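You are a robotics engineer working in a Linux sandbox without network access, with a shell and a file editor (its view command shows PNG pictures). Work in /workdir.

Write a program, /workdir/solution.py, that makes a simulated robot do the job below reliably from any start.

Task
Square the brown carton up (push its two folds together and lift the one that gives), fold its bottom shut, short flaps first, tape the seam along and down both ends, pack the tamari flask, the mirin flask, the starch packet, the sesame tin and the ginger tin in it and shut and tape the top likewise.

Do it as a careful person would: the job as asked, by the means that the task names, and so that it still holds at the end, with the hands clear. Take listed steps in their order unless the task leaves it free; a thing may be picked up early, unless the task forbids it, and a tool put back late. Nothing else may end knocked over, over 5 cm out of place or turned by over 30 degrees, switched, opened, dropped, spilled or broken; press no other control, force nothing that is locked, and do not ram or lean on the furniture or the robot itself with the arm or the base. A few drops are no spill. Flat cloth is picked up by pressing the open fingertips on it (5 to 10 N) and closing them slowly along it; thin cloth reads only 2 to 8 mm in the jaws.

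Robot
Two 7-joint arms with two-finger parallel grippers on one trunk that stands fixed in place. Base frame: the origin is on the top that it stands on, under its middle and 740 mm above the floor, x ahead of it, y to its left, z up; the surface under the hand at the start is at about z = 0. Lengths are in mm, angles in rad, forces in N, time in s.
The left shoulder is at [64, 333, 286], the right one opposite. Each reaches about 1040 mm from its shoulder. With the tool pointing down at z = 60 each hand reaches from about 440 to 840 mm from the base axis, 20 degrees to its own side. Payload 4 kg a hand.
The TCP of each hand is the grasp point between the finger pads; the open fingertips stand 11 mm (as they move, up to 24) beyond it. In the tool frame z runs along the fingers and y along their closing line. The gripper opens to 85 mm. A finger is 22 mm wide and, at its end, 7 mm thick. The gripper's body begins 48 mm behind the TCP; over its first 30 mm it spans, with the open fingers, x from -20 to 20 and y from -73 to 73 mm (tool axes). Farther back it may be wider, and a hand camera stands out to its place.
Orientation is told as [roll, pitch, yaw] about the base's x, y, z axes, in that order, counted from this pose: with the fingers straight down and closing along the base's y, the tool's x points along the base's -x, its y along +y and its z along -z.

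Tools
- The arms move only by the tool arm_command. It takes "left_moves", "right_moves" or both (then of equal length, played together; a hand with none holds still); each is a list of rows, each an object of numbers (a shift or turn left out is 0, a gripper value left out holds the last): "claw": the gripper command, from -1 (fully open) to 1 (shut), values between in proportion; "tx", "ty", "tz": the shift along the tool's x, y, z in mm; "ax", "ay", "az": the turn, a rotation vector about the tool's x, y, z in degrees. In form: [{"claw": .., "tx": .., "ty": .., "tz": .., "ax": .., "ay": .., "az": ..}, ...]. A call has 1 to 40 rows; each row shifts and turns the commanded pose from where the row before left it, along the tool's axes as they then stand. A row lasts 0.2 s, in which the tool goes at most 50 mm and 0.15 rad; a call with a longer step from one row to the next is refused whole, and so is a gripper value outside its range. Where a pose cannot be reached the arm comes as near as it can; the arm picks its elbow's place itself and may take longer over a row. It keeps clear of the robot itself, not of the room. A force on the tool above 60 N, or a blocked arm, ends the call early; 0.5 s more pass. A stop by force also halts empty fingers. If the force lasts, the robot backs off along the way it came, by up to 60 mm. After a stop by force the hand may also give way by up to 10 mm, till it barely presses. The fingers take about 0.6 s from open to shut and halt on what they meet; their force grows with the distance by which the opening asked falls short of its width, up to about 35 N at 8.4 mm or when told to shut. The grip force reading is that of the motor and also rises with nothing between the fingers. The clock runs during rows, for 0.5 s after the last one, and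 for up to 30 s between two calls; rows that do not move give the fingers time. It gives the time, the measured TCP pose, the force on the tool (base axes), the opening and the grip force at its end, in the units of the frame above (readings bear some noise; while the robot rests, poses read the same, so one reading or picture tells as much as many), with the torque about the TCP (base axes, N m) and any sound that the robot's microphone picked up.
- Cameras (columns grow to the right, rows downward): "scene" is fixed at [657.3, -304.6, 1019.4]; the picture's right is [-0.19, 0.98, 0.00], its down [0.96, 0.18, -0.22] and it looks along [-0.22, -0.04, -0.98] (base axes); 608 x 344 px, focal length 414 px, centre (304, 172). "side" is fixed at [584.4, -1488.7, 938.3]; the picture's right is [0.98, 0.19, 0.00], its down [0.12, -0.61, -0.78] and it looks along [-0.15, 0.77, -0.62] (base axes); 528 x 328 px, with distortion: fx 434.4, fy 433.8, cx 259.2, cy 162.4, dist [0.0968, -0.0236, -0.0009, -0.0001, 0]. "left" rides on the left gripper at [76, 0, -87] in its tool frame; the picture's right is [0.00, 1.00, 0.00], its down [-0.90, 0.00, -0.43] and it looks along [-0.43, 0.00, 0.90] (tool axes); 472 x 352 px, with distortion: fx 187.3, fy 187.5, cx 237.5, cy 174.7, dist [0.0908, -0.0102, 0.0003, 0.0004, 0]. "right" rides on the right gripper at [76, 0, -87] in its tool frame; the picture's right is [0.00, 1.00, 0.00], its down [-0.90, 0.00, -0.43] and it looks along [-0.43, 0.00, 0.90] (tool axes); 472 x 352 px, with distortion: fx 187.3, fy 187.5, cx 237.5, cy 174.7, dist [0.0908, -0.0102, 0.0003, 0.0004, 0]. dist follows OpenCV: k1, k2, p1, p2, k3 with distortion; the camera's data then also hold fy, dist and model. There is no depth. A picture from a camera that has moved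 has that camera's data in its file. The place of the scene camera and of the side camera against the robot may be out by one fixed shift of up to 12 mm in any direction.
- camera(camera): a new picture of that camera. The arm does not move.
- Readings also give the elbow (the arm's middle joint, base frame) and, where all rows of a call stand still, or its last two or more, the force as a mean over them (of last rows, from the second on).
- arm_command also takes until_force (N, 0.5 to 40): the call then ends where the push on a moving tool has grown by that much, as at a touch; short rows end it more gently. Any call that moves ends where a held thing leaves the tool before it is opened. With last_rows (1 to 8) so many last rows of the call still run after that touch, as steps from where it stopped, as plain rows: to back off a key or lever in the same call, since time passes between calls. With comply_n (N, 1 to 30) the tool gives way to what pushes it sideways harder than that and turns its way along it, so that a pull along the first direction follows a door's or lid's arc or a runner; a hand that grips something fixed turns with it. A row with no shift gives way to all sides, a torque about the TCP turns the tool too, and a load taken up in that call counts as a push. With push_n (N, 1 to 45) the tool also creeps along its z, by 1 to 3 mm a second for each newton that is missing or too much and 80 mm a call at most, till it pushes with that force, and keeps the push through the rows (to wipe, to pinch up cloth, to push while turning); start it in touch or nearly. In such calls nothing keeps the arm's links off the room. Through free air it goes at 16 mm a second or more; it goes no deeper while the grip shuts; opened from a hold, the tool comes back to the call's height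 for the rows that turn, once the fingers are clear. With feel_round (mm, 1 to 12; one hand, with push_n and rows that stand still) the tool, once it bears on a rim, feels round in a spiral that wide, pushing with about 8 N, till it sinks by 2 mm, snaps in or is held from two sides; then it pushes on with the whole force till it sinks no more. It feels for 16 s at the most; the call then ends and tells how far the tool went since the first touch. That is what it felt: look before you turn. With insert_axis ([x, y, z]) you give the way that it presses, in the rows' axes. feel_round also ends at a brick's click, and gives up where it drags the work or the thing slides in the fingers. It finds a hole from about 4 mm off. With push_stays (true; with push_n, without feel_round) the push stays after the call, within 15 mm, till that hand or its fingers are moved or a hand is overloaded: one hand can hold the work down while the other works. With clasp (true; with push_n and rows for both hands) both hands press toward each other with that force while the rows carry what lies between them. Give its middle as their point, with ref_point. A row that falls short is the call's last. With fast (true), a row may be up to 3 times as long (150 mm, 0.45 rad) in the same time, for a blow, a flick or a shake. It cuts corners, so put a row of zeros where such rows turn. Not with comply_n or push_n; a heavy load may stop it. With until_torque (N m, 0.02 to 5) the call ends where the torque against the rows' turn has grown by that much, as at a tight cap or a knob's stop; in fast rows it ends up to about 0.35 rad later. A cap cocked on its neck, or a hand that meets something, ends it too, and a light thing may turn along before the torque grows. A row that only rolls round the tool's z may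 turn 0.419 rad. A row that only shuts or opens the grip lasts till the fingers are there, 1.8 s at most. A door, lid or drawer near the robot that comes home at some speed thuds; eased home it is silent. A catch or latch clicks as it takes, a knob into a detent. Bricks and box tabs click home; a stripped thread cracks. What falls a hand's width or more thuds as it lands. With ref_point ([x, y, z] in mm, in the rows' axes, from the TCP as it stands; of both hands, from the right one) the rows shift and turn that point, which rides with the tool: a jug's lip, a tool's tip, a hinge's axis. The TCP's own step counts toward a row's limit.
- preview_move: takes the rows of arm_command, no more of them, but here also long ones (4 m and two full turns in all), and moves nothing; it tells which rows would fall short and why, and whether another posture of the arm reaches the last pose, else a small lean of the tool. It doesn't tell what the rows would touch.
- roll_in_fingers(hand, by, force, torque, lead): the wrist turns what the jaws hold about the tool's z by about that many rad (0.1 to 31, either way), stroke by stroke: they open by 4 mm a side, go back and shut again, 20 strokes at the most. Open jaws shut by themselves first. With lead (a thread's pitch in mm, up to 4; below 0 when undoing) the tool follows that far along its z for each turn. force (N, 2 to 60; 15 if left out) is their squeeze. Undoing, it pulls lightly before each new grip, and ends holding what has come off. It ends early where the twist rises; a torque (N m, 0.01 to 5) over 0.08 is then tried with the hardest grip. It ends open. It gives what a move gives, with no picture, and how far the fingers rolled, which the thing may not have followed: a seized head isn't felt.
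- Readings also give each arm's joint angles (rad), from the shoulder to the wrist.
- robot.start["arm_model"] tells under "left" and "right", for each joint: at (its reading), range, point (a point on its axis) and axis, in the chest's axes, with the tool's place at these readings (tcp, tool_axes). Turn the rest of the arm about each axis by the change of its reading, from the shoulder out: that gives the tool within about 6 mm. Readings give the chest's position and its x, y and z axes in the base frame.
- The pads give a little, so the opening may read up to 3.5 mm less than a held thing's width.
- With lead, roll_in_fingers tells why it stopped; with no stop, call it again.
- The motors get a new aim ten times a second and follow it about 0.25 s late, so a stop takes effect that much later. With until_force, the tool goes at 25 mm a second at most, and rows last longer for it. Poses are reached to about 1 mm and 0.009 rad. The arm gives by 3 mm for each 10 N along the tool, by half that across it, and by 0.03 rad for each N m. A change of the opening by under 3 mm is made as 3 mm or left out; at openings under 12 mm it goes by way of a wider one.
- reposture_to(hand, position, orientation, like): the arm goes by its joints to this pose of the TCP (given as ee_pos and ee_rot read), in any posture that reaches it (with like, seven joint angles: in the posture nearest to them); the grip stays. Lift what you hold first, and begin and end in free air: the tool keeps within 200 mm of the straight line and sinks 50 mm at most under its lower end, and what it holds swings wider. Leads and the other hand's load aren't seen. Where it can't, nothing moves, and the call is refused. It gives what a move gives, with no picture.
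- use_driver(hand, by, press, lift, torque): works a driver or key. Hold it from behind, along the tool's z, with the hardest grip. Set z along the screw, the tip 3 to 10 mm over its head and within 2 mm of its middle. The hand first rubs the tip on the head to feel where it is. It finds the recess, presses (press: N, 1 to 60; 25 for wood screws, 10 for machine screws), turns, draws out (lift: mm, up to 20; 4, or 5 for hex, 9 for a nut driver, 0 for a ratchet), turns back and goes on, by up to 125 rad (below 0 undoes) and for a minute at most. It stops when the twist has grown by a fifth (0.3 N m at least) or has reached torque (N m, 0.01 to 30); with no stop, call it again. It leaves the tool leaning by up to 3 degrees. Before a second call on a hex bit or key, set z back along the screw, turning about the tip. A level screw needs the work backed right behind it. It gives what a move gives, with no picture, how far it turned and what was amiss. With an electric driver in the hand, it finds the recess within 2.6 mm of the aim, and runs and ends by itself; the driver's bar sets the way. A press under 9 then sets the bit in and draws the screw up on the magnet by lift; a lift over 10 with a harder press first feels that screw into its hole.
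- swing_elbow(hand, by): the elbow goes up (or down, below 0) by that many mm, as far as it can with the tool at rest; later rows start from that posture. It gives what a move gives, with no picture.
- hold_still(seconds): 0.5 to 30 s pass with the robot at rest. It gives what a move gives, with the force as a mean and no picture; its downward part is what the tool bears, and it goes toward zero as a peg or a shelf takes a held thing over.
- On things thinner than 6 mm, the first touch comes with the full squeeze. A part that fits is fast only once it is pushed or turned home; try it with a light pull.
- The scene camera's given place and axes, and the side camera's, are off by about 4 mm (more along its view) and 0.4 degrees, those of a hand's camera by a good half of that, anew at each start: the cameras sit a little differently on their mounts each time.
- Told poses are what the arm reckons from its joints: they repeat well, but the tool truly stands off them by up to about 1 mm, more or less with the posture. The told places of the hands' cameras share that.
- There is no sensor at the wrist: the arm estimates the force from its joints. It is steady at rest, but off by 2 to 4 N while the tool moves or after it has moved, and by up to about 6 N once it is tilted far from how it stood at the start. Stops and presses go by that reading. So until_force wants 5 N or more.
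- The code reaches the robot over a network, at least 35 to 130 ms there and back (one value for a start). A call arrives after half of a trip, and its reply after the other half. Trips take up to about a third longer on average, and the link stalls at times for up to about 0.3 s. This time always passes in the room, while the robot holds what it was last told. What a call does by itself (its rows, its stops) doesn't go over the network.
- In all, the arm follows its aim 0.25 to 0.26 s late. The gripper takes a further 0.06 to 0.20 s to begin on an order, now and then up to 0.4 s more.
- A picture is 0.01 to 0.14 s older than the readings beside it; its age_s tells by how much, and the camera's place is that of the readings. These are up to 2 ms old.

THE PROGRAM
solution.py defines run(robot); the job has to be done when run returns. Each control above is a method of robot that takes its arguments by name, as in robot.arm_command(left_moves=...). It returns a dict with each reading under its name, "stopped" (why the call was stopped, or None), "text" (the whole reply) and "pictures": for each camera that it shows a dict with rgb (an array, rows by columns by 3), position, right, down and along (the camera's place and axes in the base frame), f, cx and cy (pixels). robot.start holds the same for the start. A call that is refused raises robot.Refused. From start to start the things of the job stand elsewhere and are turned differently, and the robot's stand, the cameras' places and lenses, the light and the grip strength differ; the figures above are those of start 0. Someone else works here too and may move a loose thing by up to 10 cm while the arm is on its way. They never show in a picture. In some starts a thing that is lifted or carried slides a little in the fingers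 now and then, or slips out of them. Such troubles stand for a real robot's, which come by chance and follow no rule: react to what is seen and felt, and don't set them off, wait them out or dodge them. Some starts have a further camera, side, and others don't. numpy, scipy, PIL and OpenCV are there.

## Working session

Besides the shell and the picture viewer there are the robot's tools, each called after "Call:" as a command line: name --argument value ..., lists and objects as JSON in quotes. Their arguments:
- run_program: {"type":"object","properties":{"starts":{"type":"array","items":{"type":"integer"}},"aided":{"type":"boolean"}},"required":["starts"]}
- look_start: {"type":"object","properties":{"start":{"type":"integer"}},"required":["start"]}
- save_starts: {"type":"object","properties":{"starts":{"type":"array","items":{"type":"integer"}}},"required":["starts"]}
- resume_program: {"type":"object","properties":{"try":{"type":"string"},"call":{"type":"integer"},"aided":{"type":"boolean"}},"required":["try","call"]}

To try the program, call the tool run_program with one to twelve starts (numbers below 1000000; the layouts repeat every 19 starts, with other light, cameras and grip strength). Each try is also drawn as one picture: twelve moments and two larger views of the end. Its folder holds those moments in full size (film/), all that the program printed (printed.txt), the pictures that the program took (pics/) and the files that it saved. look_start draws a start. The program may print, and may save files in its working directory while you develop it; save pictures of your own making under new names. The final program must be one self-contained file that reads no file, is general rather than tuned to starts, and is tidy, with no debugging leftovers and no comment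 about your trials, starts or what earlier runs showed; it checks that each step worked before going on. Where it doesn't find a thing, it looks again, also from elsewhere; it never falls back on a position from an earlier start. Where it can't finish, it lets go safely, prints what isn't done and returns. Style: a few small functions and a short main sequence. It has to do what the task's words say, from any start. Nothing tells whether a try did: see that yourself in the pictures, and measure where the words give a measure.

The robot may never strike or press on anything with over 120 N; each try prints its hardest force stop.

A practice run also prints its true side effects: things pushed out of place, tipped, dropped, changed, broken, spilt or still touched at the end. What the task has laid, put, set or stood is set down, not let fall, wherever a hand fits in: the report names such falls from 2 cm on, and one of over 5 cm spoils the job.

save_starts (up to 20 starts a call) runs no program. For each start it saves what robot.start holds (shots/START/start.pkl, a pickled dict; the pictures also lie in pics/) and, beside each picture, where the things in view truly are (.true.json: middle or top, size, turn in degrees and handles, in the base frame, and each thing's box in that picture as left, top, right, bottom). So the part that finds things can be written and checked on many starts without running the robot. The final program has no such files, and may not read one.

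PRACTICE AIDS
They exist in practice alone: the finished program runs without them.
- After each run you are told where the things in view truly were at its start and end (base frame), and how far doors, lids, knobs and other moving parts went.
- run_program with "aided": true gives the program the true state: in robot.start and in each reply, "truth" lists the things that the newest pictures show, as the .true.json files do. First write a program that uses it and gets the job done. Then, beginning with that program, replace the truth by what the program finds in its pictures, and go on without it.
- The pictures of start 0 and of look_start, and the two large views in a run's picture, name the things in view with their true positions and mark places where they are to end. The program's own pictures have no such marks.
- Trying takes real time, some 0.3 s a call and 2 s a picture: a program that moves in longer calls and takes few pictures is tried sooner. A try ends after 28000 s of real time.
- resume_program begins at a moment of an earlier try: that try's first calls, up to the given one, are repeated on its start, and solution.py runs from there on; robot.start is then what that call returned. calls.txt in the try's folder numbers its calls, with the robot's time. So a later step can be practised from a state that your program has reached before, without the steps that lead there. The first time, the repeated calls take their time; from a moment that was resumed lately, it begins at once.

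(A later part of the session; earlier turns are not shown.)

Call:
run_program --starts '[389,391,392,393,394,395,396,397,398]' --aided true

```text
start 389: the program ran to its end; ended at 1062 s after 395 calls; force stops 0; side effects: none; picture: runs/091_start389/film.png
truly, at the start (base frame, mm): brown carton middle [467.0, -435.0, 2.0], turned -39.0 degrees; tamari flask middle [189.0, -460.0, 17.0], turned -4.0 degrees; brown carton inside top [440.0, -467.0, 74.0], turned -39.0 degrees; mirin flask middle [361.0, -193.0, 17.0], turned 130.0 degrees; starch packet middle [309.0, -357.0, 18.0], turned 25.0 degrees; sesame tin middle [455.0, -243.0, 19.0], turned -157.0 degrees; ginger tin middle [366.0, -292.0, 20.0], turned -138.0 degrees; brown carton back bottom flap middle [522.0, -588.0, 11.0], turned to 0.0 degrees (shut 90.0, open 0.0); brown carton front bottom flap middle [414.0, -500.0, 2.0], turned to 0.0 degrees (shut 90.0, open 0.0); brown carton right bottom flap middle [548.0, -604.0, 4.0], turned to -0.0 degrees (shut 90.0, open 0.0); brown carton left bottom flap middle [393.0, -478.0, 8.0], turned to 0.0 degrees (shut 90.0, open 0.0); brown carton back wall middle [575.0, -523.0, 11.0], turned to 178.0 degrees (shut 90.0, open 0.0); brown carton left wall middle [443.0, -416.0, 8.0], turned to 2.0 degrees (shut 90.0, open 0.0); carton leaflet middle [682.0, -237.0, 133.0], turned -50.0 degrees; red tape gun middle [639.0, -713.0, 29.0], turned 46.0 degrees; brown carton back top flap middle [628.0, -458.0, 11.0], turned to 0.0 degrees (shut 90.0, open 0.0)
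truly, at the end (base frame, mm): brown carton middle [210.0, -57.0, 50.0], turned 74.0 degrees; tamari flask middle [304.0, 5.0, 24.0], turned 166.0 degrees; mirin flask middle [290.0, -44.0, 24.0], turned -15.0 degrees; starch packet middle [269.0, -144.0, 25.0], turned 165.0 degrees; sesame tin middle [241.0, -77.0, 24.0], turned -108.0 degrees; ginger tin middle [313.0, -94.0, 25.0], turned -75.0 degrees; red tape gun middle [638.0, -711.0, 29.0], turned 46.0 degrees; brown carton right top flap middle [298.0, -11.0, 94.0], turned to 90.0 degrees (shut 90.0, open 0.0); chicken chunk middle [856.0, -834.0, 20.0], turned -163.0 degrees; chicken chunk middle [805.0, -885.0, 20.0], turned 135.0 degrees; brown carton front top flap middle [245.0, -66.0, 98.0], turned to 90.3 degrees (shut 90.0, open 0.0); brown carton back top flap middle [315.0, -83.0, 98.0], turned to 90.3 degrees (shut 90.0, open 0.0); brown carton right wall middle [307.0, 24.0, 50.0], turned to 88.7 degrees (shut 90.0, open 0.0); skewer brace middle [927.0, -766.0, 7.0], turned 15.0 degrees; brown carton left top flap middle [262.0, -138.0, 94.0], turned to 90.0 degrees (shut 90.0, open 0.0); brown carton back wall middle [350.0, -92.0, 50.0], turned to 91.3 degrees (shut 90.0, open 0.0)
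truly, parts that move: brown carton back bottom flap turns from 90 (shut) to 0 (open) degrees: 0 at the start, -60.4 to 90.3 on the way, 90 at the end; brown carton front bottom flap turns from 90 (shut) to 0 (open) degrees: 0 at the start, -2.7 to 90.4 on the way, 90 at the end; brown carton right bottom flap turns from 90 (shut) to 0 (open) degrees: -0 at the start, -0 to 129.4 on the way, 89.7 at the end; brown carton left bottom flap turns from 90 (shut) to 0 (open) degrees: 0 at the start, 0 to 131 on the way, 89.7 at the end; brown carton back wall turns from 90 (shut) to 0 (open) degrees: 178 at the start, 45 to 178 on the way, 91.3 at the end; brown carton left wall turns from 90 (shut) to 0 (open) degrees: 2 at the start, 2 to 135 on the way, 88.7 at the end; brown carton back top flap turns from 90 (shut) to 0 (open) degrees: 0 at the start, -52.5 to 90.3 on the way, 90.3 at the end; brown carton front top flap turns from 90 (shut) to 0 (open) degrees: 0 at the start, -56 to 90.4 on the way, 90.3 at the end
The carton is packed and taped shut.
done

start 391: the program ran to its end; ended at 1134 s after 424 calls; force stops 0; side effects: none; picture: runs/091_start391/film.png
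truly, at the start (base frame, mm): brown carton middle [510.0, -629.0, 2.0], turned -45.0 degrees; tamari flask middle [225.0, -512.0, 17.0], turned -172.0 degrees; brown carton inside top [480.0, -658.0, 74.0], turned -45.0 degrees; mirin flask middle [347.0, -388.0, 17.0], turned 107.0 degrees; starch packet middle [482.0, -446.0, 18.0], turned 135.0 degrees; sesame tin middle [394.0, -518.0, 19.0], turned 68.0 degrees; ginger tin middle [556.0, -355.0, 20.0], turned -20.0 degrees; brown carton left bottom flap middle [432.0, -664.0, 8.0], turned to 0.0 degrees (shut 90.0, open 0.0); brown carton left wall middle [489.0, -607.0, 8.0], turned to 2.0 degrees (shut 90.0, open 0.0); brown carton front bottom flap middle [451.0, -688.0, 2.0], turned to 0.0 degrees (shut 90.0, open 0.0); brown carton left top flap middle [545.0, -551.0, 8.0], turned to 0.0 degrees (shut 90.0, open 0.0); brown carton front top flap middle [569.0, -569.0, 2.0], turned to 0.0 degrees (shut 90.0, open 0.0); brown carton back bottom flap middle [549.0, -787.0, 11.0], turned to 0.0 degrees (shut 90.0, open 0.0); brown carton back wall middle [609.0, -728.0, 11.0], turned to 178.0 degrees (shut 90.0, open 0.0); brown carton right bottom flap middle [574.0, -805.0, 4.0], turned to -0.0 degrees (shut 90.0, open 0.0); brown carton right wall middle [630.0, -749.0, 4.0], turned to 2.0 degrees (shut 90.0, open 0.0)
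truly, at the end (base frame, mm): brown carton middle [208.0, -55.0, 50.0], turned 75.0 degrees; tamari flask middle [308.0, 4.0, 24.0], turned -15.0 degrees; mirin flask middle [290.0, -42.0, 24.0], turned -14.0 degrees; starch packet middle [268.0, -139.0, 25.0], turned -15.0 degrees; sesame tin middle [237.0, -74.0, 24.0], turned 163.0 degrees; ginger tin middle [311.0, -94.0, 25.0], turned 55.0 degrees; red tape gun middle [785.0, -846.0, 29.0], turned 46.0 degrees; chicken chunk middle [962.0, -940.0, 20.0], turned -163.0 degrees; chicken chunk middle [911.0, -991.0, 20.0], turned 135.0 degrees; brown carton right top flap middle [294.0, -10.0, 94.0], turned to 90.0 degrees (shut 90.0, open 0.0); skewer brace middle [1033.0, -872.0, 7.0], turned 15.0 degrees; brown carton front top flap middle [242.0, -64.0, 98.0], turned to 90.3 degrees (shut 90.0, open 0.0); brown carton back top flap middle [312.0, -83.0, 98.0], turned to 90.3 degrees (shut 90.0, open 0.0); brown carton right wall middle [303.0, 25.0, 50.0], turned to 90.1 degrees (shut 90.0, open 0.0); chicken chunk middle [1013.0, -991.0, 20.0], turned -116.0 degrees; chicken chunk middle [962.0, -1042.0, 20.0], turned -178.0 degrees
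truly, parts that move: brown carton left bottom flap turns from 90 (shut) to 0 (open) degrees: 0 at the start, 0 to 130.7 on the way, 89.7 at the end; brown carton left wall turns from 90 (shut) to 0 (open) degrees: 2 at the start, 2 to 134.9 on the way, 90.1 at the end; brown carton front bottom flap turns from 90 (shut) to 0 (open) degrees: 0 at the start, -2.8 to 90.7 on the way, 90 at the end; brown carton left top flap turns from 90 (shut) to 0 (open) degrees: 0 at the start, -0.7 to 129.6 on the way, 90 at the end; brown carton front top flap turns from 90 (shut) to 0 (open) degrees: 0 at the start, -52.7 to 91.6 on the way, 90.3 at the end; brown carton back bottom flap turns from 90 (shut) to 0 (open) degrees: 0 at the start, -59.5 to 90.3 on the way, 90 at the end; brown carton back wall turns from 90 (shut) to 0 (open) degrees: 178 at the start, 45.1 to 178 on the way, 89.9 at the end; brown carton right bottom flap turns from 90 (shut) to 0 (open) degrees: -0 at the start, -0 to 131.2 on the way, 89.7 at the end
#15 raise_flap:757 stopped in row 3 (right hand): the held thing left the tool; the commanded pose is now the measured one
Trying again: the flap slid off the finger.
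#421 slide_gun:998 stopped in row 18 (right hand): the held thing left the tool; the commanded pose is now the measured one
The carton is packed and taped shut.
done

start 392: the program ran to its end; ended at 443 s after 188 calls; force stops 0; side effects: none; picture: runs/091_start392/film.png
truly, at the start (base frame, mm): tamari flask middle [239.0, -528.0, 17.0], turned -40.0 degrees; brown carton inside top [413.0, -651.0, 74.0], turned -39.0 degrees; mirin flask middle [404.0, -390.0, 17.0], turned -5.0 degrees; starch packet middle [260.0, -373.0, 18.0], turned -174.0 degrees; sesame tin middle [370.0, -230.0, 19.0], turned 25.0 degrees; ginger tin middle [520.0, -326.0, 20.0], turned 39.0 degrees; brown carton left top flap middle [466.0, -537.0, 8.0], turned to 0.0 degrees (shut 90.0, open 0.0); brown carton front top flap middle [492.0, -553.0, 2.0], turned to 0.0 degrees (shut 90.0, open 0.0); brown carton left wall middle [416.0, -600.0, 8.0], turned to 2.0 degrees (shut 90.0, open 0.0); brown carton back top flap middle [601.0, -641.0, 11.0], turned to 0.0 degrees (shut 90.0, open 0.0); brown carton back wall middle [548.0, -706.0, 11.0], turned to 178.0 degrees (shut 90.0, open 0.0); brown carton left bottom flap middle [366.0, -662.0, 8.0], turned to 0.0 degrees (shut 90.0, open 0.0); brown carton front bottom flap middle [387.0, -684.0, 2.0], turned to 0.0 degrees (shut 90.0, open 0.0); brown carton back bottom flap middle [496.0, -772.0, 11.0], turned to 0.0 degrees (shut 90.0, open 0.0); red tape gun middle [744.0, -723.0, 29.0], turned 48.0 degrees; carton leaflet middle [731.0, -270.0, 133.0], turned -46.0 degrees
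truly, at the end (base frame, mm): brown carton middle [140.0, -327.0, 119.0], turned -96.0 degrees; tamari flask middle [239.0, -528.0, 17.0], turned -39.0 degrees; brown carton inside top [212.0, -335.0, 161.0], turned -96.0 degrees; mirin flask middle [404.0, -390.0, 17.0], turned -5.0 degrees; starch packet middle [251.0, -465.0, 18.0], turned 174.0 degrees; sesame tin middle [370.0, -230.0, 19.0], turned 25.0 degrees; ginger tin middle [520.0, -326.0, 20.0], turned 39.0 degrees; brown carton left bottom flap middle [219.0, -269.0, 163.0], turned to 89.7 degrees (shut 90.0, open 0.0); brown carton back bottom flap middle [248.0, -338.0, 167.0], turned to 89.8 degrees (shut 90.0, open 0.0); brown carton left wall middle [223.0, -233.0, 119.0], turned to 90.2 degrees (shut 90.0, open 0.0); brown carton front bottom flap middle [176.0, -331.0, 167.0], turned to 89.8 degrees (shut 90.0, open 0.0); brown carton back wall middle [283.0, -342.0, 119.0], turned to 89.8 degrees (shut 90.0, open 0.0); brown carton right bottom flap middle [204.0, -400.0, 163.0], turned to 89.7 degrees (shut 90.0, open 0.0); brown carton left top flap middle [223.0, -232.0, 39.0], turned to -1.0 degrees (shut 90.0, open 0.0); brown carton right wall middle [201.0, -436.0, 119.0], turned to 90.2 degrees (shut 90.0, open 0.0); brown carton back top flap middle [283.0, -342.0, 35.0], turned to 1.2 degrees (shut 90.0, open 0.0)
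truly, parts that move: brown carton left top flap turns from 90 (shut) to 0 (open) degrees: 0 at the start, -1.3 to 0 on the way, -1 at the end; brown carton front top flap turns from 90 (shut) to 0 (open) degrees: 0 at the start, 0 to 5 on the way, 0.7 at the end; brown carton left wall turns from 90 (shut) to 0 (open) degrees: 2 at the start, 2 to 134.6 on the way, 90.2 at the end; brown carton back top flap turns from 90 (shut) to 0 (open) degrees: 0 at the start, -6.1 to 2.2 on the way, 1.2 at the end; brown carton back wall turns from 90 (shut) to 0 (open) degrees: 178 at the start, 45.4 to 178 on the way, 89.8 at the end; brown carton left bottom flap turns from 90 (shut) to 0 (open) degrees: 0 at the start, 0 to 131.4 on the way, 89.7 at the end; brown carton front bottom flap turns from 90 (shut) to 0 (open) degrees: 0 at the start, -3 to 90.3 on the way, 89.8 at the end; brown carton back bottom flap turns from 90 (shut) to 0 (open) degrees: 0 at the start, -60.2 to 90.3 on the way, 89.8 at the end
#124 fetch_gun:1023 stopped in row 5 (right hand): the held thing left the tool; the commanded pose is now the measured one
Trying again: stopped in row 5 (right hand): the held thing left the tool; the commanded pose is now the measured one.
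#162 stow_gun:1045 stopped in row 4 (right hand): the held thing left the tool; the commanded pose is now the measured one
Trying again: stopped in row 4 (right hand): the held thing left the tool; the commanded pose is now the measured one.
Trying again: cannot make out the carton.
Stopped: cannot make out the carton. Not done: shutting and taping its bottom, turning it over, packing it, shutting and taping its top, putting the tape gun back.
done

start 393: the program ran to its end; ended at 1075 s after 426 calls; force stops 0; side effects: none; picture: runs/091_start393/film.png
truly, at the start (base frame, mm): tamari flask middle [196.0, -507.0, 17.0], turned 125.0 degrees; brown carton inside top [412.0, -620.0, 74.0], turned -37.0 degrees; mirin flask middle [268.0, -446.0, 17.0], turned -67.0 degrees; starch packet middle [303.0, -303.0, 18.0], turned 167.0 degrees; sesame tin middle [360.0, -411.0, 19.0], turned -144.0 degrees; ginger tin middle [477.0, -327.0, 20.0], turned 138.0 degrees; brown carton left wall middle [413.0, -568.0, 8.0], turned to 2.0 degrees (shut 90.0, open 0.0); brown carton back wall middle [549.0, -670.0, 11.0], turned to 178.0 degrees (shut 90.0, open 0.0); brown carton left top flap middle [461.0, -504.0, 8.0], turned to 0.0 degrees (shut 90.0, open 0.0); brown carton front top flap middle [487.0, -519.0, 2.0], turned to 0.0 degrees (shut 90.0, open 0.0); brown carton left bottom flap middle [365.0, -632.0, 8.0], turned to 0.0 degrees (shut 90.0, open 0.0); brown carton front bottom flap middle [387.0, -653.0, 2.0], turned to 0.0 degrees (shut 90.0, open 0.0); brown carton back top flap middle [599.0, -602.0, 11.0], turned to 0.0 degrees (shut 90.0, open 0.0); brown carton back bottom flap middle [499.0, -737.0, 11.0], turned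 to 0.0 degrees (shut 90.0, open 0.0); red tape gun middle [737.0, -687.0, 29.0], turned 46.0 degrees; carton leaflet middle [690.0, -295.0, 133.0], turned -43.0 degrees
truly, at the end (base frame, mm): brown carton middle [208.0, -57.0, 50.0], turned 75.0 degrees; tamari flask middle [304.0, 3.0, 24.0], turned -13.0 degrees; brown carton inside top [277.0, -76.0, 8.0], turned 75.0 degrees; mirin flask middle [293.0, -46.0, 24.0], turned 165.0 degrees; starch packet middle [273.0, -146.0, 25.0], turned -15.0 degrees; sesame tin middle [237.0, -78.0, 24.0], turned -41.0 degrees; ginger tin middle [316.0, -99.0, 25.0], turned -130.0 degrees; red tape gun middle [737.0, -688.0, 29.0], turned 47.0 degrees; brown carton right top flap middle [295.0, -12.0, 94.0], turned to 90.0 degrees (shut 90.0, open 0.0); brown carton front top flap middle [242.0, -67.0, 98.0], turned to 90.3 degrees (shut 90.0, open 0.0); brown carton back top flap middle [312.0, -84.0, 98.0], turned to 90.3 degrees (shut 90.0, open 0.0); chicken chunk middle [891.0, -870.0, 20.0], turned -163.0 degrees; skewer brace middle [963.0, -802.0, 7.0], turned 15.0 degrees; brown carton right wall middle [304.0, 23.0, 50.0], turned to 89.2 degrees (shut 90.0, open 0.0); chicken chunk middle [840.0, -921.0, 20.0], turned 135.0 degrees; brown carton left top flap middle [259.0, -139.0, 94.0], turned to 90.0 degrees (shut 90.0, open 0.0)
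truly, parts that move: brown carton left wall turns from 90 (shut) to 0 (open) degrees: 2 at the start, 2 to 134.4 on the way, 89.2 at the end; brown carton back wall turns from 90 (shut) to 0 (open) degrees: 178 at the start, 45.6 to 178 on the way, 90.8 at the end; brown carton left top flap turns from 90 (shut) to 0 (open) degrees: 0 at the start, -1.4 to 129.7 on the way, 90 at the end; brown carton front top flap turns from 90 (shut) to 0 (open) degrees: 0 at the start, -52.7 to 90.7 on the way, 90.3 at the end; brown carton left bottom flap turns from 90 (shut) to 0 (open) degrees: 0 at the start, 0 to 130.6 on the way, 89.7 at the end; brown carton front bottom flap turns from 90 (shut) to 0 (open) degrees: 0 at the start, -2.5 to 91 on the way, 90 at the end; brown carton back top flap turns from 90 (shut) to 0 (open) degrees: 0 at the start, -55.6 to 90.3 on the way, 90.3 at the end; brown carton back bottom flap turns from 90 (shut) to 0 (open) degrees: 0 at the start, -59.3 to 90.3 on the way, 90 at the end
Trying again: the mirin flask is not between the fingers.
#274 set_down:1231 stopped in row 13 (right hand): the force on the tool changed by as much as was asked; the commanded pose now lies on the row's line, as far along as the tool got
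The carton is packed and taped shut.
done

start 394: the program ran to its end; ended at 1552 s after 739 calls; force stops 0; side effects: none; picture: runs/091_start394/film.png
truly, at the start (base frame, mm): tamari flask middle [235.0, -528.0, 17.0], turned -21.0 degrees; brown carton inside top [409.0, -588.0, 74.0], turned -45.0 degrees; mirin flask middle [280.0, -434.0, 17.0], turned -49.0 degrees; starch packet middle [335.0, -376.0, 18.0], turned -40.0 degrees; sesame tin middle [494.0, -271.0, 19.0], turned 35.0 degrees; ginger tin middle [422.0, -245.0, 20.0], turned 58.0 degrees; brown carton left top flap middle [474.0, -480.0, 8.0], turned to 0.0 degrees (shut 90.0, open 0.0); brown carton left wall middle [418.0, -537.0, 8.0], turned to 2.0 degrees (shut 90.0, open 0.0); brown carton front top flap middle [498.0, -499.0, 2.0], turned to 0.0 degrees (shut 90.0, open 0.0); brown carton left bottom flap middle [361.0, -593.0, 8.0], turned to 0.0 degrees (shut 90.0, open 0.0); brown carton front bottom flap middle [380.0, -617.0, 2.0], turned to 0.0 degrees (shut 90.0, open 0.0); brown carton back top flap middle [597.0, -598.0, 11.0], turned to 0.0 degrees (shut 90.0, open 0.0); brown carton back wall middle [538.0, -657.0, 11.0], turned to 178.0 degrees (shut 90.0, open 0.0); brown carton back bottom flap middle [479.0, -716.0, 11.0], turned to 0.0 degrees (shut 90.0, open 0.0); brown carton right top flap middle [616.0, -622.0, 4.0], turned to -0.0 degrees (shut 90.0, open 0.0); brown carton right wall middle [559.0, -678.0, 4.0], turned to 2.0 degrees (shut 90.0, open 0.0)
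truly, at the end (base frame, mm): brown carton middle [200.0, -43.0, 50.0], turned 68.0 degrees; tamari flask middle [305.0, 8.0, 24.0], turned 160.0 degrees; brown carton inside top [267.0, -69.0, 8.0], turned 68.0 degrees; mirin flask middle [288.0, -39.0, 24.0], turned 160.0 degrees; starch packet middle [253.0, -139.0, 25.0], turned 159.0 degrees; sesame tin middle [228.0, -68.0, 24.0], turned 96.0 degrees; ginger tin middle [299.0, -87.0, 24.0], turned 132.0 degrees; brown carton front top flap middle [226.0, -53.0, 121.0], turned to 49.2 degrees (shut 90.0, open 0.0); brown carton back top flap middle [311.0, -82.0, 122.0], turned to 47.8 degrees (shut 90.0, open 0.0); brown carton left top flap middle [243.0, -128.0, 95.0], turned to 88.2 degrees (shut 90.0, open 0.0); brown carton right top flap middle [293.0, -6.0, 95.0], turned to 88.1 degrees (shut 90.0, open 0.0); brown carton left wall middle [231.0, -162.0, 50.0], turned to 88.1 degrees (shut 90.0, open 0.0); brown carton back wall middle [336.0, -91.0, 50.0], turned to 91.9 degrees (shut 90.0, open 0.0); brown carton right wall middle [306.0, 28.0, 50.0], turned to 88.1 degrees (shut 90.0, open 0.0); brown carton front bottom flap middle [234.0, -56.0, 2.0], turned to 90.0 degrees (shut 90.0, open 0.0); brown carton left bottom flap middle [243.0, -128.0, 5.0], turned to 89.7 degrees (shut 90.0, open 0.0)
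truly, parts that move: brown carton left top flap turns from 90 (shut) to 0 (open) degrees: 0 at the start, -1.3 to 129.6 on the way, 88.2 at the end; brown carton left wall turns from 90 (shut) to 0 (open) degrees: 2 at the start, 2 to 134 on the way, 88.1 at the end; brown carton front top flap turns from 90 (shut) to 0 (open) degrees: 0 at the start, -53.9 to 91.4 on the way, 49.2 at the end; brown carton left bottom flap turns from 90 (shut) to 0 (open) degrees: 0 at the start, 0 to 130.9 on the way, 89.7 at the end; brown carton front bottom flap turns from 90 (shut) to 0 (open) degrees: 0 at the start, -3 to 90.4 on the way, 90 at the end; brown carton back top flap turns from 90 (shut) to 0 (open) degrees: 0 at the start, -52 to 90.3 on the way, 47.8 at the end; brown carton back wall turns from 90 (shut) to 0 (open) degrees: 178 at the start, 46 to 178 on the way, 91.9 at the end; brown carton back bottom flap turns from 90 (shut) to 0 (open) degrees: 0 at the start, -58.7 to 90.3 on the way, 90 at the end
#14 raise_flap:756 stopped in row 1 (right hand): the held thing left the tool; the commanded pose is now the measured one
#149 stow_gun:1046 stopped in row 10 (right hand): the force on the tool changed by as much as was asked; the commanded pose now lies on the row's line, as far along as the tool got
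#221 set_down:1231 stopped in row 13 (right hand): the force on the tool changed by as much as was asked; the commanded pose now lies on the row's line, as far along as the tool got
#369 run_tape:1067 stopped in row 5 (right hand): the held thing left the tool; the commanded pose is now the measured one
Trying again: stopped in row 5 (right hand): the held thing left the tool; the commanded pose is now the measured one.
Trying again: cannot find the tape gun.
#412 back_off:693 out of reach
Trying again: cannot find the tape gun.
#439 back_off:693 out of reach
Trying again: cannot find the tape gun.
#466 back_off:693 out of reach
Trying again: cannot find the tape gun.
#495 back_off:693 out of reach
Trying again: cannot find the tape gun.
#534 back_off:693 out of reach
Trying again: cannot find the tape gun.
#561 back_off:693 out of reach
Trying again: cannot find the tape gun.
#588 back_off:693 out of reach
Trying again: cannot find the tape gun.
#617 back_off:693 out of reach
Trying again: cannot find the tape gun.
#656 back_off:693 out of reach
Trying again: cannot find the tape gun.
#683 back_off:693 out of reach
Trying again: cannot find the tape gun.
#710 back_off:693 out of reach
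Stopped: cannot find the tape gun. Not done: shutting and taping its top, putting the tape gun back.
#739 back_off:693 out of reach
done

start 395: the program ran to its end; ended at 1054 s after 408 calls; force stops 0; side effects: none; picture: runs/091_start395/film.png
truly, at the start (base frame, mm): brown carton middle [533.0, -620.0, 2.0], turned -34.0 degrees; tamari flask middle [233.0, -543.0, 17.0], turned -46.0 degrees; brown carton inside top [510.0, -655.0, 74.0], turned -34.0 degrees; mirin flask middle [592.0, -432.0, 17.0], turned -61.0 degrees; starch packet middle [397.0, -515.0, 18.0], turned -125.0 degrees; sesame tin middle [483.0, -446.0, 19.0], turned 142.0 degrees; ginger tin middle [311.0, -495.0, 20.0], turned 104.0 degrees; brown carton left wall middle [509.0, -603.0, 8.0], turned to 2.0 degrees (shut 90.0, open 0.0); brown carton left bottom flap middle [464.0, -669.0, 8.0], turned to 0.0 degrees (shut 90.0, open 0.0); brown carton front bottom flap middle [486.0, -689.0, 2.0], turned to 0.0 degrees (shut 90.0, open 0.0); brown carton left top flap middle [554.0, -537.0, 8.0], turned to 0.0 degrees (shut 90.0, open 0.0); brown carton front top flap middle [581.0, -551.0, 2.0], turned to 0.0 degrees (shut 90.0, open 0.0); brown carton back wall middle [649.0, -699.0, 11.0], turned to 178.0 degrees (shut 90.0, open 0.0); brown carton back bottom flap middle [602.0, -768.0, 11.0], turned to 0.0 degrees (shut 90.0, open 0.0); brown carton back top flap middle [696.0, -630.0, 11.0], turned to 0.0 degrees (shut 90.0, open 0.0); carton leaflet middle [755.0, -363.0, 133.0], turned -44.0 degrees
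truly, at the end (base frame, mm): brown carton middle [210.0, -56.0, 50.0], turned 75.0 degrees; tamari flask middle [309.0, 4.0, 24.0], turned 165.0 degrees; brown carton inside top [279.0, -74.0, 8.0], turned 75.0 degrees; mirin flask middle [297.0, -44.0, 24.0], turned 166.0 degrees; starch packet middle [275.0, -137.0, 25.0], turned -16.0 degrees; sesame tin middle [243.0, -75.0, 24.0], turned -137.0 degrees; ginger tin middle [309.0, -92.0, 24.0], turned -129.0 degrees; red tape gun middle [803.0, -790.0, 29.0], turned 52.0 degrees; brown carton right top flap middle [296.0, -10.0, 94.0], turned to 90.0 degrees (shut 90.0, open 0.0); chicken chunk middle [962.0, -940.0, 20.0], turned -163.0 degrees; skewer brace middle [1033.0, -872.0, 7.0], turned 15.0 degrees; brown carton front top flap middle [244.0, -65.0, 98.0], turned to 90.3 degrees (shut 90.0, open 0.0); brown carton back top flap middle [314.0, -84.0, 98.0], turned to 90.3 degrees (shut 90.0, open 0.0); chicken chunk middle [911.0, -991.0, 20.0], turned 135.0 degrees; brown carton right wall middle [305.0, 24.0, 50.0], turned to 90.0 degrees (shut 90.0, open 0.0); brown carton left top flap middle [262.0, -138.0, 94.0], turned to 90.0 degrees (shut 90.0, open 0.0)
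truly, parts that move: brown carton left wall turns from 90 (shut) to 0 (open) degrees: 2 at the start, 2 to 134.8 on the way, 90 at the end; brown carton left bottom flap turns from 90 (shut) to 0 (open) degrees: 0 at the start, 0 to 130.3 on the way, 89.7 at the end; brown carton front bottom flap turns from 90 (shut) to 0 (open) degrees: 0 at the start, -2.9 to 90.6 on the way, 90 at the end; brown carton left top flap turns from 90 (shut) to 0 (open) degrees: 0 at the start, -0.6 to 129.6 on the way, 90 at the end; brown carton front top flap turns from 90 (shut) to 0 (open) degrees: 0 at the start, -52.8 to 91.1 on the way, 90.3 at the end; brown carton back wall turns from 90 (shut) to 0 (open) degrees: 178 at the start, 45.2 to 178 on the way, 90 at the end; brown carton back bottom flap turns from 90 (shut) to 0 (open) degrees: 0 at the start, -60.1 to 90.3 on the way, 90 at the end; brown carton back top flap turns from 90 (shut) to 0 (open) degrees: 0 at the start, -55.4 to 90.3 on the way, 90.3 at the end
The carton is packed and taped shut.
done

start 396: the program ran to its end; ended at 1086 s after 409 calls; force stops 0; side effects: none; picture: runs/091_start396/film.png
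truly, at the start (base frame, mm): brown carton middle [438.0, -588.0, 2.0], turned -59.0 degrees; tamari flask middle [179.0, -423.0, 17.0], turned 146.0 degrees; brown carton inside top [402.0, -610.0, 74.0], turned -59.0 degrees; mirin flask middle [292.0, -426.0, 17.0], turned -53.0 degrees; starch packet middle [363.0, -367.0, 18.0], turned -59.0 degrees; sesame tin middle [287.0, -304.0, 19.0], turned -45.0 degrees; ginger tin middle [490.0, -398.0, 20.0], turned -13.0 degrees; brown carton left top flap middle [490.0, -521.0, 8.0], turned to 0.0 degrees (shut 90.0, open 0.0); brown carton left wall middle [422.0, -563.0, 8.0], turned to 2.0 degrees (shut 90.0, open 0.0); brown carton front top flap middle [509.0, -545.0, 2.0], turned to 0.0 degrees (shut 90.0, open 0.0); brown carton left bottom flap middle [354.0, -604.0, 8.0], turned to 0.0 degrees (shut 90.0, open 0.0); brown carton front bottom flap middle [366.0, -632.0, 2.0], turned to 0.0 degrees (shut 90.0, open 0.0); brown carton back top flap middle [582.0, -664.0, 11.0], turned to 0.0 degrees (shut 90.0, open 0.0); brown carton back wall middle [511.0, -708.0, 11.0], turned to 178.0 degrees (shut 90.0, open 0.0); brown carton right top flap middle [595.0, -692.0, 4.0], turned to -0.0 degrees (shut 90.0, open 0.0); brown carton right wall middle [526.0, -733.0, 4.0], turned to 2.0 degrees (shut 90.0, open 0.0)
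truly, at the end (base frame, mm): brown carton middle [210.0, -58.0, 50.0], turned 76.0 degrees; tamari flask middle [300.0, 5.0, 24.0], turned -14.0 degrees; brown carton inside top [279.0, -75.0, 8.0], turned 76.0 degrees; mirin flask middle [294.0, -45.0, 24.0], turned 166.0 degrees; starch packet middle [278.0, -143.0, 25.0], turned 166.0 degrees; sesame tin middle [245.0, -73.0, 23.0], turned 12.0 degrees; ginger tin middle [320.0, -95.0, 24.0], turned 75.0 degrees; red tape gun middle [704.0, -717.0, 29.0], turned 45.0 degrees; brown carton right top flap middle [295.0, -11.0, 94.0], turned to 90.0 degrees (shut 90.0, open 0.0); chicken chunk middle [891.0, -870.0, 20.0], turned -163.0 degrees; brown carton front top flap middle [244.0, -66.0, 98.0], turned to 90.3 degrees (shut 90.0, open 0.0); brown carton back top flap middle [314.0, -85.0, 98.0], turned to 90.3 degrees (shut 90.0, open 0.0); chicken chunk middle [840.0, -921.0, 20.0], turned 135.0 degrees; skewer brace middle [963.0, -802.0, 7.0], turned 15.0 degrees; brown carton right wall middle [304.0, 23.0, 50.0], turned to 90.2 degrees (shut 90.0, open 0.0); brown carton left top flap middle [264.0, -140.0, 94.0], turned to 90.0 degrees (shut 90.0, open 0.0)
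truly, parts that move: brown carton left top flap turns from 90 (shut) to 0 (open) degrees: 0 at the start, -1.2 to 129.2 on the way, 90 at the end; brown carton left wall turns from 90 (shut) to 0 (open) degrees: 2 at the start, 2 to 134.6 on the way, 90.2 at the end; brown carton front top flap turns from 90 (shut) to 0 (open) degrees: 0 at the start, -55.3 to 90.3 on the way, 90.3 at the end; brown carton left bottom flap turns from 90 (shut) to 0 (open) degrees: 0 at the start, -0.2 to 131.5 on the way, 89.7 at the end; brown carton front bottom flap turns from 90 (shut) to 0 (open) degrees: 0 at the start, -2.9 to 90.4 on the way, 90 at the end; brown carton back top flap turns from 90 (shut) to 0 (open) degrees: 0 at the start, -52.3 to 90.3 on the way, 90.3 at the end; brown carton back wall turns from 90 (shut) to 0 (open) degrees: 178 at the start, 45.4 to 178 on the way, 89.8 at the end; brown carton right top flap turns from 90 (shut) to 0 (open) degrees: -0 at the start, -0.5 to 132.3 on the way, 90 at the end
#148 stow_gun:1046 stopped in row 10 (right hand): the force on the tool changed by as much as was asked; the commanded pose now lies on the row's line, as far along as the tool got
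#257 set_down:1231 stopped in row 13 (right hand): the force on the tool changed by as much as was asked; the commanded pose now lies on the row's line, as far along as the tool got
The carton is packed and taped shut.
done

start 397: the program ran to its end; ended at 1068 s after 413 calls; force stops 0; side effects: none; picture: runs/091_start397/film.png
truly, at the start (base frame, mm): tamari flask middle [286.0, -540.0, 17.0], turned 83.0 degrees; brown carton inside top [448.0, -615.0, 74.0], turned -48.0 degrees; mirin flask middle [587.0, -422.0, 17.0], turned 13.0 degrees; starch packet middle [410.0, -423.0, 18.0], turned -167.0 degrees; sesame tin middle [374.0, -330.0, 19.0], turned 117.0 degrees; ginger tin middle [547.0, -342.0, 20.0], turned -149.0 degrees; brown carton left wall middle [460.0, -564.0, 8.0], turned to 2.0 degrees (shut 90.0, open 0.0); brown carton left bottom flap middle [400.0, -617.0, 8.0], turned to 0.0 degrees (shut 90.0, open 0.0); brown carton left top flap middle [519.0, -511.0, 8.0], turned to 0.0 degrees (shut 90.0, open 0.0); brown carton front bottom flap middle [417.0, -642.0, 2.0], turned to 0.0 degrees (shut 90.0, open 0.0); brown carton front top flap middle [542.0, -531.0, 2.0], turned to 0.0 degrees (shut 90.0, open 0.0); brown carton back wall middle [572.0, -691.0, 11.0], turned to 178.0 degrees (shut 90.0, open 0.0); brown carton back bottom flap middle [510.0, -747.0, 11.0], turned to 0.0 degrees (shut 90.0, open 0.0); brown carton back top flap middle [635.0, -636.0, 11.0], turned to 0.0 degrees (shut 90.0, open 0.0); brown carton right wall middle [593.0, -714.0, 4.0], turned to 2.0 degrees (shut 90.0, open 0.0); brown carton right bottom flap middle [533.0, -767.0, 4.0], turned to -0.0 degrees (shut 90.0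, open 0.0)
truly, at the end (base frame, mm): brown carton middle [209.0, -57.0, 50.0], turned 74.0 degrees; tamari flask middle [309.0, 3.0, 24.0], turned -15.0 degrees; brown carton inside top [278.0, -77.0, 8.0], turned 74.0 degrees; mirin flask middle [294.0, -49.0, 23.0], turned 165.0 degrees; starch packet middle [271.0, -147.0, 25.0], turned -16.0 degrees; sesame tin middle [240.0, -74.0, 24.0], turned -166.0 degrees; ginger tin middle [310.0, -94.0, 24.0], turned -69.0 degrees; red tape gun middle [755.0, -774.0, 29.0], turned 52.0 degrees; brown carton right top flap middle [297.0, -12.0, 94.0], turned to 90.0 degrees (shut 90.0, open 0.0); chicken chunk middle [926.0, -905.0, 20.0], turned -163.0 degrees; chicken chunk middle [875.0, -956.0, 20.0], turned 135.0 degrees; skewer brace middle [998.0, -837.0, 7.0], turned 15.0 degrees; brown carton front top flap middle [243.0, -67.0, 98.0], turned to 90.3 degrees (shut 90.0, open 0.0); brown carton back top flap middle [314.0, -84.0, 98.0], turned to 90.3 degrees (shut 90.0, open 0.0); brown carton right wall middle [307.0, 22.0, 50.0], turned to 88.8 degrees (shut 90.0, open 0.0); brown carton left top flap middle [260.0, -139.0, 94.0], turned to 90.0 degrees (shut 90.0, open 0.0)
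truly, parts that move: brown carton left wall turns from 90 (shut) to 0 (open) degrees: 2 at the start, 2 to 134.5 on the way, 88.8 at the end; brown carton left bottom flap turns from 90 (shut) to 0 (open) degrees: 0 at the start, 0 to 131.3 on the way, 89.7 at the end; brown carton left top flap turns from 90 (shut) to 0 (open) degrees: 0 at the start, -0.7 to 128.8 on the way, 90 at the end; brown carton front bottom flap turns from 90 (shut) to 0 (open) degrees: 0 at the start, -2.9 to 90.4 on the way, 90 at the end; brown carton front top flap turns from 90 (shut) to 0 (open) degrees: 0 at the start, -52.7 to 91.6 on the way, 90.3 at the end; brown carton back wall turns from 90 (shut) to 0 (open) degrees: 178 at the start, 45.5 to 178 on the way, 91.2 at the end; brown carton back bottom flap turns from 90 (shut) to 0 (open) degrees: 0 at the start, -60.4 to 90.3 on the way, 90 at the end; brown carton back top flap turns from 90 (shut) to 0 (open) degrees: 0 at the start, -56.2 to 90.3 on the way, 90.3 at the end
#225 set_down:1231 stopped in row 4 (right hand): the force on the tool changed by as much as was asked; the commanded pose now lies on the row's line, as far along as the tool got
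Trying again: the starch packet is not between the fingers.
#261 set_down:1231 stopped in row 13 (right hand): the force on the tool changed by as much as was asked; the commanded pose now lies on the row's line, as far along as the tool got
#394 stow_gun:1046 stopped in row 10 (right hand): the force on the tool changed by as much as was asked; the commanded pose now lies on the row's line, as far along as the tool got
The carton is packed and taped shut.
done

start 398: the program ran to its end; ended at 1060 s after 408 calls; force stops 0; side effects: none; picture: runs/091_start398/film.png
truly, at the start (base frame, mm): tamari flask middle [237.0, -413.0, 17.0], turned 150.0 degrees; brown carton inside top [408.0, -634.0, 74.0], turned -52.0 degrees; mirin flask middle [381.0, -211.0, 17.0], turned 37.0 degrees; starch packet middle [357.0, -341.0, 18.0], turned 128.0 degrees; sesame tin middle [365.0, -467.0, 19.0], turned -164.0 degrees; ginger tin middle [445.0, -323.0, 20.0], turned 79.0 degrees; brown carton left wall middle [422.0, -584.0, 8.0], turned to 2.0 degrees (shut 90.0, open 0.0); brown carton left top flap middle [485.0, -534.0, 8.0], turned to 0.0 degrees (shut 90.0, open 0.0); brown carton front top flap middle [506.0, -555.0, 2.0], turned to 0.0 degrees (shut 90.0, open 0.0); brown carton left bottom flap middle [359.0, -634.0, 8.0], turned to 0.0 degrees (shut 90.0, open 0.0); brown carton front bottom flap middle [375.0, -660.0, 2.0], turned to 0.0 degrees (shut 90.0, open 0.0); brown carton back wall middle [528.0, -717.0, 11.0], turned to 178.0 degrees (shut 90.0, open 0.0); brown carton back top flap middle [593.0, -665.0, 11.0], turned to 0.0 degrees (shut 90.0, open 0.0); brown carton right wall middle [546.0, -741.0, 4.0],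 turned to 2.0 degrees (shut 90.0, open 0.0); brown carton back bottom flap middle [462.0, -769.0, 11.0], turned to 0.0 degrees (shut 90.0, open 0.0); brown carton right top flap middle [609.0, -691.0, 4.0], turned to -0.0 degrees (shut 90.0, open 0.0)
truly, at the end (base frame, mm): brown carton middle [211.0, -57.0, 50.0], turned 74.0 degrees; tamari flask middle [298.0, 3.0, 24.0], turned -7.0 degrees; brown carton inside top [280.0, -77.0, 8.0], turned 74.0 degrees; mirin flask middle [296.0, -45.0, 24.0], turned 164.0 degrees; starch packet middle [272.0, -142.0, 25.0], turned -15.0 degrees; sesame tin middle [244.0, -74.0, 23.0], turned -76.0 degrees; ginger tin middle [320.0, -94.0, 24.0], turned 162.0 degrees; red tape gun middle [758.0, -712.0, 29.0], turned 47.0 degrees; brown carton right top flap middle [299.0, -12.0, 94.0], turned to 90.0 degrees (shut 90.0, open 0.0); chicken chunk middle [891.0, -870.0, 20.0], turned -163.0 degrees; skewer brace middle [963.0, -802.0, 7.0], turned 15.0 degrees; brown carton front top flap middle [245.0, -67.0, 98.0], turned to 90.3 degrees (shut 90.0, open 0.0); brown carton back top flap middle [315.0, -84.0, 98.0], turned to 90.3 degrees (shut 90.0, open 0.0); chicken chunk middle [840.0, -921.0, 20.0], turned 135.0 degrees; brown carton right wall middle [309.0, 22.0, 50.0], turned to 88.8 degrees (shut 90.0, open 0.0); brown carton left top flap middle [261.0, -139.0, 94.0], turned to 90.0 degrees (shut 90.0, open 0.0)
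truly, parts that move: brown carton left wall turns from 90 (shut) to 0 (open) degrees: 2 at the start, 2 to 134.6 on the way, 88.8 at the end; brown carton left top flap turns from 90 (shut) to 0 (open) degrees: 0 at the start, -0.7 to 129.7 on the way, 90 at the end; brown carton front top flap turns from 90 (shut) to 0 (open) degrees: 0 at the start, -56 to 91.3 on the way, 90.3 at the end; brown carton left bottom flap turns from 90 (shut) to 0 (open) degrees: 0 at the start, 0 to 130.4 on the way, 89.7 at the end; brown carton front bottom flap turns from 90 (shut) to 0 (open) degrees: 0 at the start, -2.7 to 90.4 on the way, 90 at the end; brown carton back wall turns from 90 (shut) to 0 (open) degrees: 178 at the start, 45.4 to 178 on the way, 91.2 at the end; brown carton back top flap turns from 90 (shut) to 0 (open) degrees: 0 at the start, -52.5 to 90.3 on the way, 90.3 at the end; brown carton right wall turns from 90 (shut) to 0 (open) degrees: 2 at the start, 2 to 134.6 on the way, 88.8 at the end
The carton is packed and taped shut.
done
```

```bash
cd /workdir; grep -n "" runs/091_start392/log.txt | sed -n '/#11[5-9] /,$p' | cut -d: -f2- | cut -c1-190 | head -80
```

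```text
#115 313s slide_gun:999 R[958.  13. 202.] e0 F[-0.3 -0.6 -0.9] w85.2 
   #116 close_in:649 locate q0.65 tape gun [949.2 -25.   90.2] err [-0.3 -1.  -0.8] 
#117 314s fetch_gun:1013 R[958.  13. 202.] e0 F[-0.1 -0.6 -0.9] w85.2 
#118 321s close_in:648 R[ 966. -118.  142.] e0 F[ 1.1 -0.6 -0.4] w85.2 
   #119 close_in:649 locate q0.51 tape gun [948.6 -23.4  90.2] err [ 1.4 -0.4 -0.8] 
#120 322s fetch_gun:1016 R[ 966. -116.   72.] e0 F[-0.3 -1.6  1. ] w55.2 
#121 325s fetch_gun:1017 R[966. -78.  25.] e0 F[-0.3 -0.4  0.6] w55.2 
#122 326s fetch_gun:1018 R[966. -78.  26.] e0 F[-0.1 -0.7  0.8] w22.0 
#123 327s fetch_gun:1022 R[966. -78.  45.] e0 F[-0.2 -0.1 -4.6] w22.0 
#124 329s fetch_gun:1023 R[816. -75. 197.] e0 F[ 0.4 -0.6 -1. ] w0.0 heard: thud stopped in row 5 (right hand): the held thing left the tool; the commanded pose is now the measured one
TROUBLE fetch_gun:1023 stopped in row 5 (right hand): the held thing left the tool; the commanded pose is now the measured one
#125 330s back_off:689 R[816. -76. 196.] e1 F[ 0.8 -0.8 -1.4] w12.1 
#126 332s back_off:693 R[ 759. -102.  346.] e1 F[ 0.6 -0.8 -0.2] w12.1 
#127 334s survey:625 R[ 760. -102.  346.] e1 F[ 0.1 -0.6 -0.4] w85.2 
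#128 337s survey:630 R[ 925. -122.  359.] e0 F[-0.1  0.1 -0.8] w85.2 
#130 338s survey:630 R[906. -57. 288.] e0 F[-1.6 -1.3  0.9] w85.2 
   #131 survey:633 locate q0.58 tape gun [860.1  -9.4  89.6] False 
#132 340s fetch_gun:1013 R[906. -57. 288.] e0 F[ 0.5 -0.5 -0.2] w85.2 
#133 342s close_in:648 R[ 877. -103.  142.] e0 F[ 0.6 -0.6 -0.5] w85.2 
   #134 close_in:649 locate q0.52 tape gun [860.7 -10.5  89.3] err [ 0.8 -0.8 -0.7] 
#135 343s fetch_gun:1016 R[ 877. -104.   72.] e0 F[ 1.2 -0.6 -0.4] w55.2 
#136 346s fetch_gun:1017 R[877. -66.  26.] e0 F[ 0.6 -0.1  0.6] w54.9 
#137 348s fetch_gun:1018 R[876. -66.  26.] e1 F[0.1 0.1 0.3] w22.0 
#138 349s fetch_gun:1022 R[877. -66.  45.] e1 F[-0.3  0.8 -6. ] w22.0 
#139 350s fetch_gun:1023 R[817. -76. 197.] e1 F[ 0.1  0.5 -4.5] w22.0 
   #140 gun_grasp:1029 locate_held_gun q0.65 [-54.9 -17.   29. ] a38.1 [-54.5 -17.   25.6] a40.2
#141 356s run_tape:1067 R[182. 243. 428.] e1 F[-0.8 -1.  -4.1] w22.0 
   #142 gun_grasp:1029 locate_held_gun q0.84 [-55.5 -17.   26.1] a43.2 [-56.1 -17.   28. ] a42.6
#143 358s run_tape:1069 R[178. 251. 323.] e1 F[-0.4 -0.4 -2.2] w22.0 
#144 361s run_tape:1070 R[190. 231. 324.] e2 F[-3.4  4.9 -5.3] w22.0 heard: rip 
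#145 366s run_tape:1071 R[216. 188. 375.] e2 F[-3.8  4.   0.3] w22.3 heard: rip, rip 
#146 368s run_tape:1072 L[135. 115. 250.] e3 F[-0.6 -0.5 -0.7] w85.2 
   #147 gun_grasp:1029 locate_held_gun q0.67 [-56.3 -17.   28.4] a42.4 [-55.6 -17.   27.6] a43.0
#148 372s run_tape:1074 R[300.  49. 350.] e1 F[-0.7 -0.7 -3.3] w22.0 
   #149 gun_grasp:1029 locate_held_gun q0.73 [-56.4 -17.   28.3] a41.6 [-56.  -17.   27.5] a42.4
#150 377s run_tape:1076 R[372. -73. 294.] e1 F[-1.1 -0.6 -3. ] w22.0 
#151 380s run_tape:1077 L[222. 173. 173.] e3 F[-1.6  1.4  1.5] w85.2 
#152 382s run_tape:1078 R[ 393. -110.  294.] e0 F[-1.8 -0.6 -4. ] w22.0 
#153 384s run_tape:1080 R[ 383. -104.  283.] e1 F[-0.6 -1.4 -4.1] w22.0 heard: snap 
#154 386s run_tape:1082 R[378. -96. 283.] e0 F[-0.3 -1.4 -4.2] w22.0 
#155 388s run_tape:1083 R[371. -83. 251.] e0 F[-1.6  0.8 -0.6] w22.0 
#156 392s run_tape:1085 R[336. -25. 304.] e1 F[-0.3  0.4 -5.7] w22.0 
#157 395s run_tape:1086 R[379. -98. 402.] e2 F[-0.3 -1.  -4.3] w22.0 
#158 396s run_tape:1088 L[187. 153. 330.] e2 F[ 0.3  1.4 -0.9] w85.2 
#159 398s stow_gun:1042 R[520.  40. 300.] e1 F[ 0.8 -0.4 -4. ] w22.0 
#160 401s stow_gun:1043 R[817. -75. 198.] e1 F[ 0.6 -2.1 -4.7] w22.0 
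   #161 gun_grasp:1029 locate_held_gun q0.71 [-56.1 -17.   29.2] a41.3 [-55.7 -17.   27.2] a42.5
#162 403s stow_gun:1045 R[922. -78.  98.] e0 F[ 1.  -0.3 -0.1] w0.0 heard: thud stopped in row 4 (right hand): the held thing left the tool; the commanded pose is now the measured one
TROUBLE stow_gun:1045 stopped in row 4 (right hand): the held thing left the tool; the commanded pose is now the measured one
#163 404s back_off:689 R[923. -78.  97.] e1 F[ 0.9 -1.8  0. ] w12.1 
#164 406s back_off:693 R[ 867. -104.  248.] e2 F[ 0.7 -0.4 -0.6] w12.1 
#165 408s find_box:673 R[ 867. -104.  248.] e2 F[ 1.2 -1.2 -0.8] w84.9 
#166 417s find_box:673 R[341. 101. 369.] e0 F[-0.1 -0.2 -1.6] w84.9 
#167 418s find_box:673 L[188. 153. 330.] e0 F[-0.   1.7 -1.4] w85.2 
#168 427s find_box:673 L[177. 254. 369.] e0 F[-0.8 -0.4  0.1] w85.2 
   #170 find_box:673 locate_box q0.16 None None [[ 330.2 -132.2  119. ] yaw -51.0 tilt 90 bbf=90 btf=1 bw=90 fbf=90 ftf=1 lbf=90 ltf=-1 lw=90]
#171 429s find_box:673 R[341. 101. 369.] e0 F[-0.1 -0.1 -1.5] w84.9 
#172 430s find_box:673 R[342. 100. 439.] e0 F[ 0.  -1.3  0. ] w84.9 
#173 431s find_box:673 L[177. 254. 369.] e1 F[-0.9 -0.4  0.1] w85.2 
#174 432s find_box:673 L[177. 255. 439.] e0 F[ 0.2 -0.6 -0.5] w85.2 
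   #176 find_box:673 locate_box q0.15 None None [[ 330.2 -132.2  119. ] yaw -51.0 tilt 90 bbf=90 btf=1 bw=90 fbf=90 lbf=90 ltf=-1 lw=90]
#177 434s find_box:673 R[342. 100. 439.] e0 F[-0.1 -1.3  0. ] w84.9 
#178 435s find_box:673 R[341. 101. 368.] e0 F[ 0.1 -1.9 -0.8] w84.9 
#179 436s find_box:673 L[177. 254. 439.] e0 F[ 0.2 -0.6 -0.5] w85.2 
#180 437s find_box:673 L[177. 254. 369.] e0 F[-0.6  0.2  1.2] w85.2 
   #182 find_box:673 locate_box q0.12 None None [[ 330.2 -132.2  119. ] yaw -51.0 tilt 90 bbf=90 btf=1 bw=90 fbf=90 ftf=1 lbf=90 ltf=-1 lw=90]
#183 439s find_box:673 R[341. 101. 369.] e0 F[-0.1 -1.9 -0.9] w84.9 
#184 440s find_box:673 R[342. 101. 439.] e0 F[ 0.  -0.1 -0.3] w84.9 
#185 441s find_box:673 L[177. 254. 369.] e0 F[-0.6  0.1  1.2] w85.2 
#186 442s find_box:673 L[178. 254. 439.] e0 F[-0.2 -0.2 -1.1] w85.2 
   #188 find_box:673 locate_box q0.15 None None [[ 330.2 -132.2  119. ] yaw -51.0 tilt 90 bbf=90 btf=1 bw=90 fbf=90 lbf=90 ltf=-1 lw=90]
```

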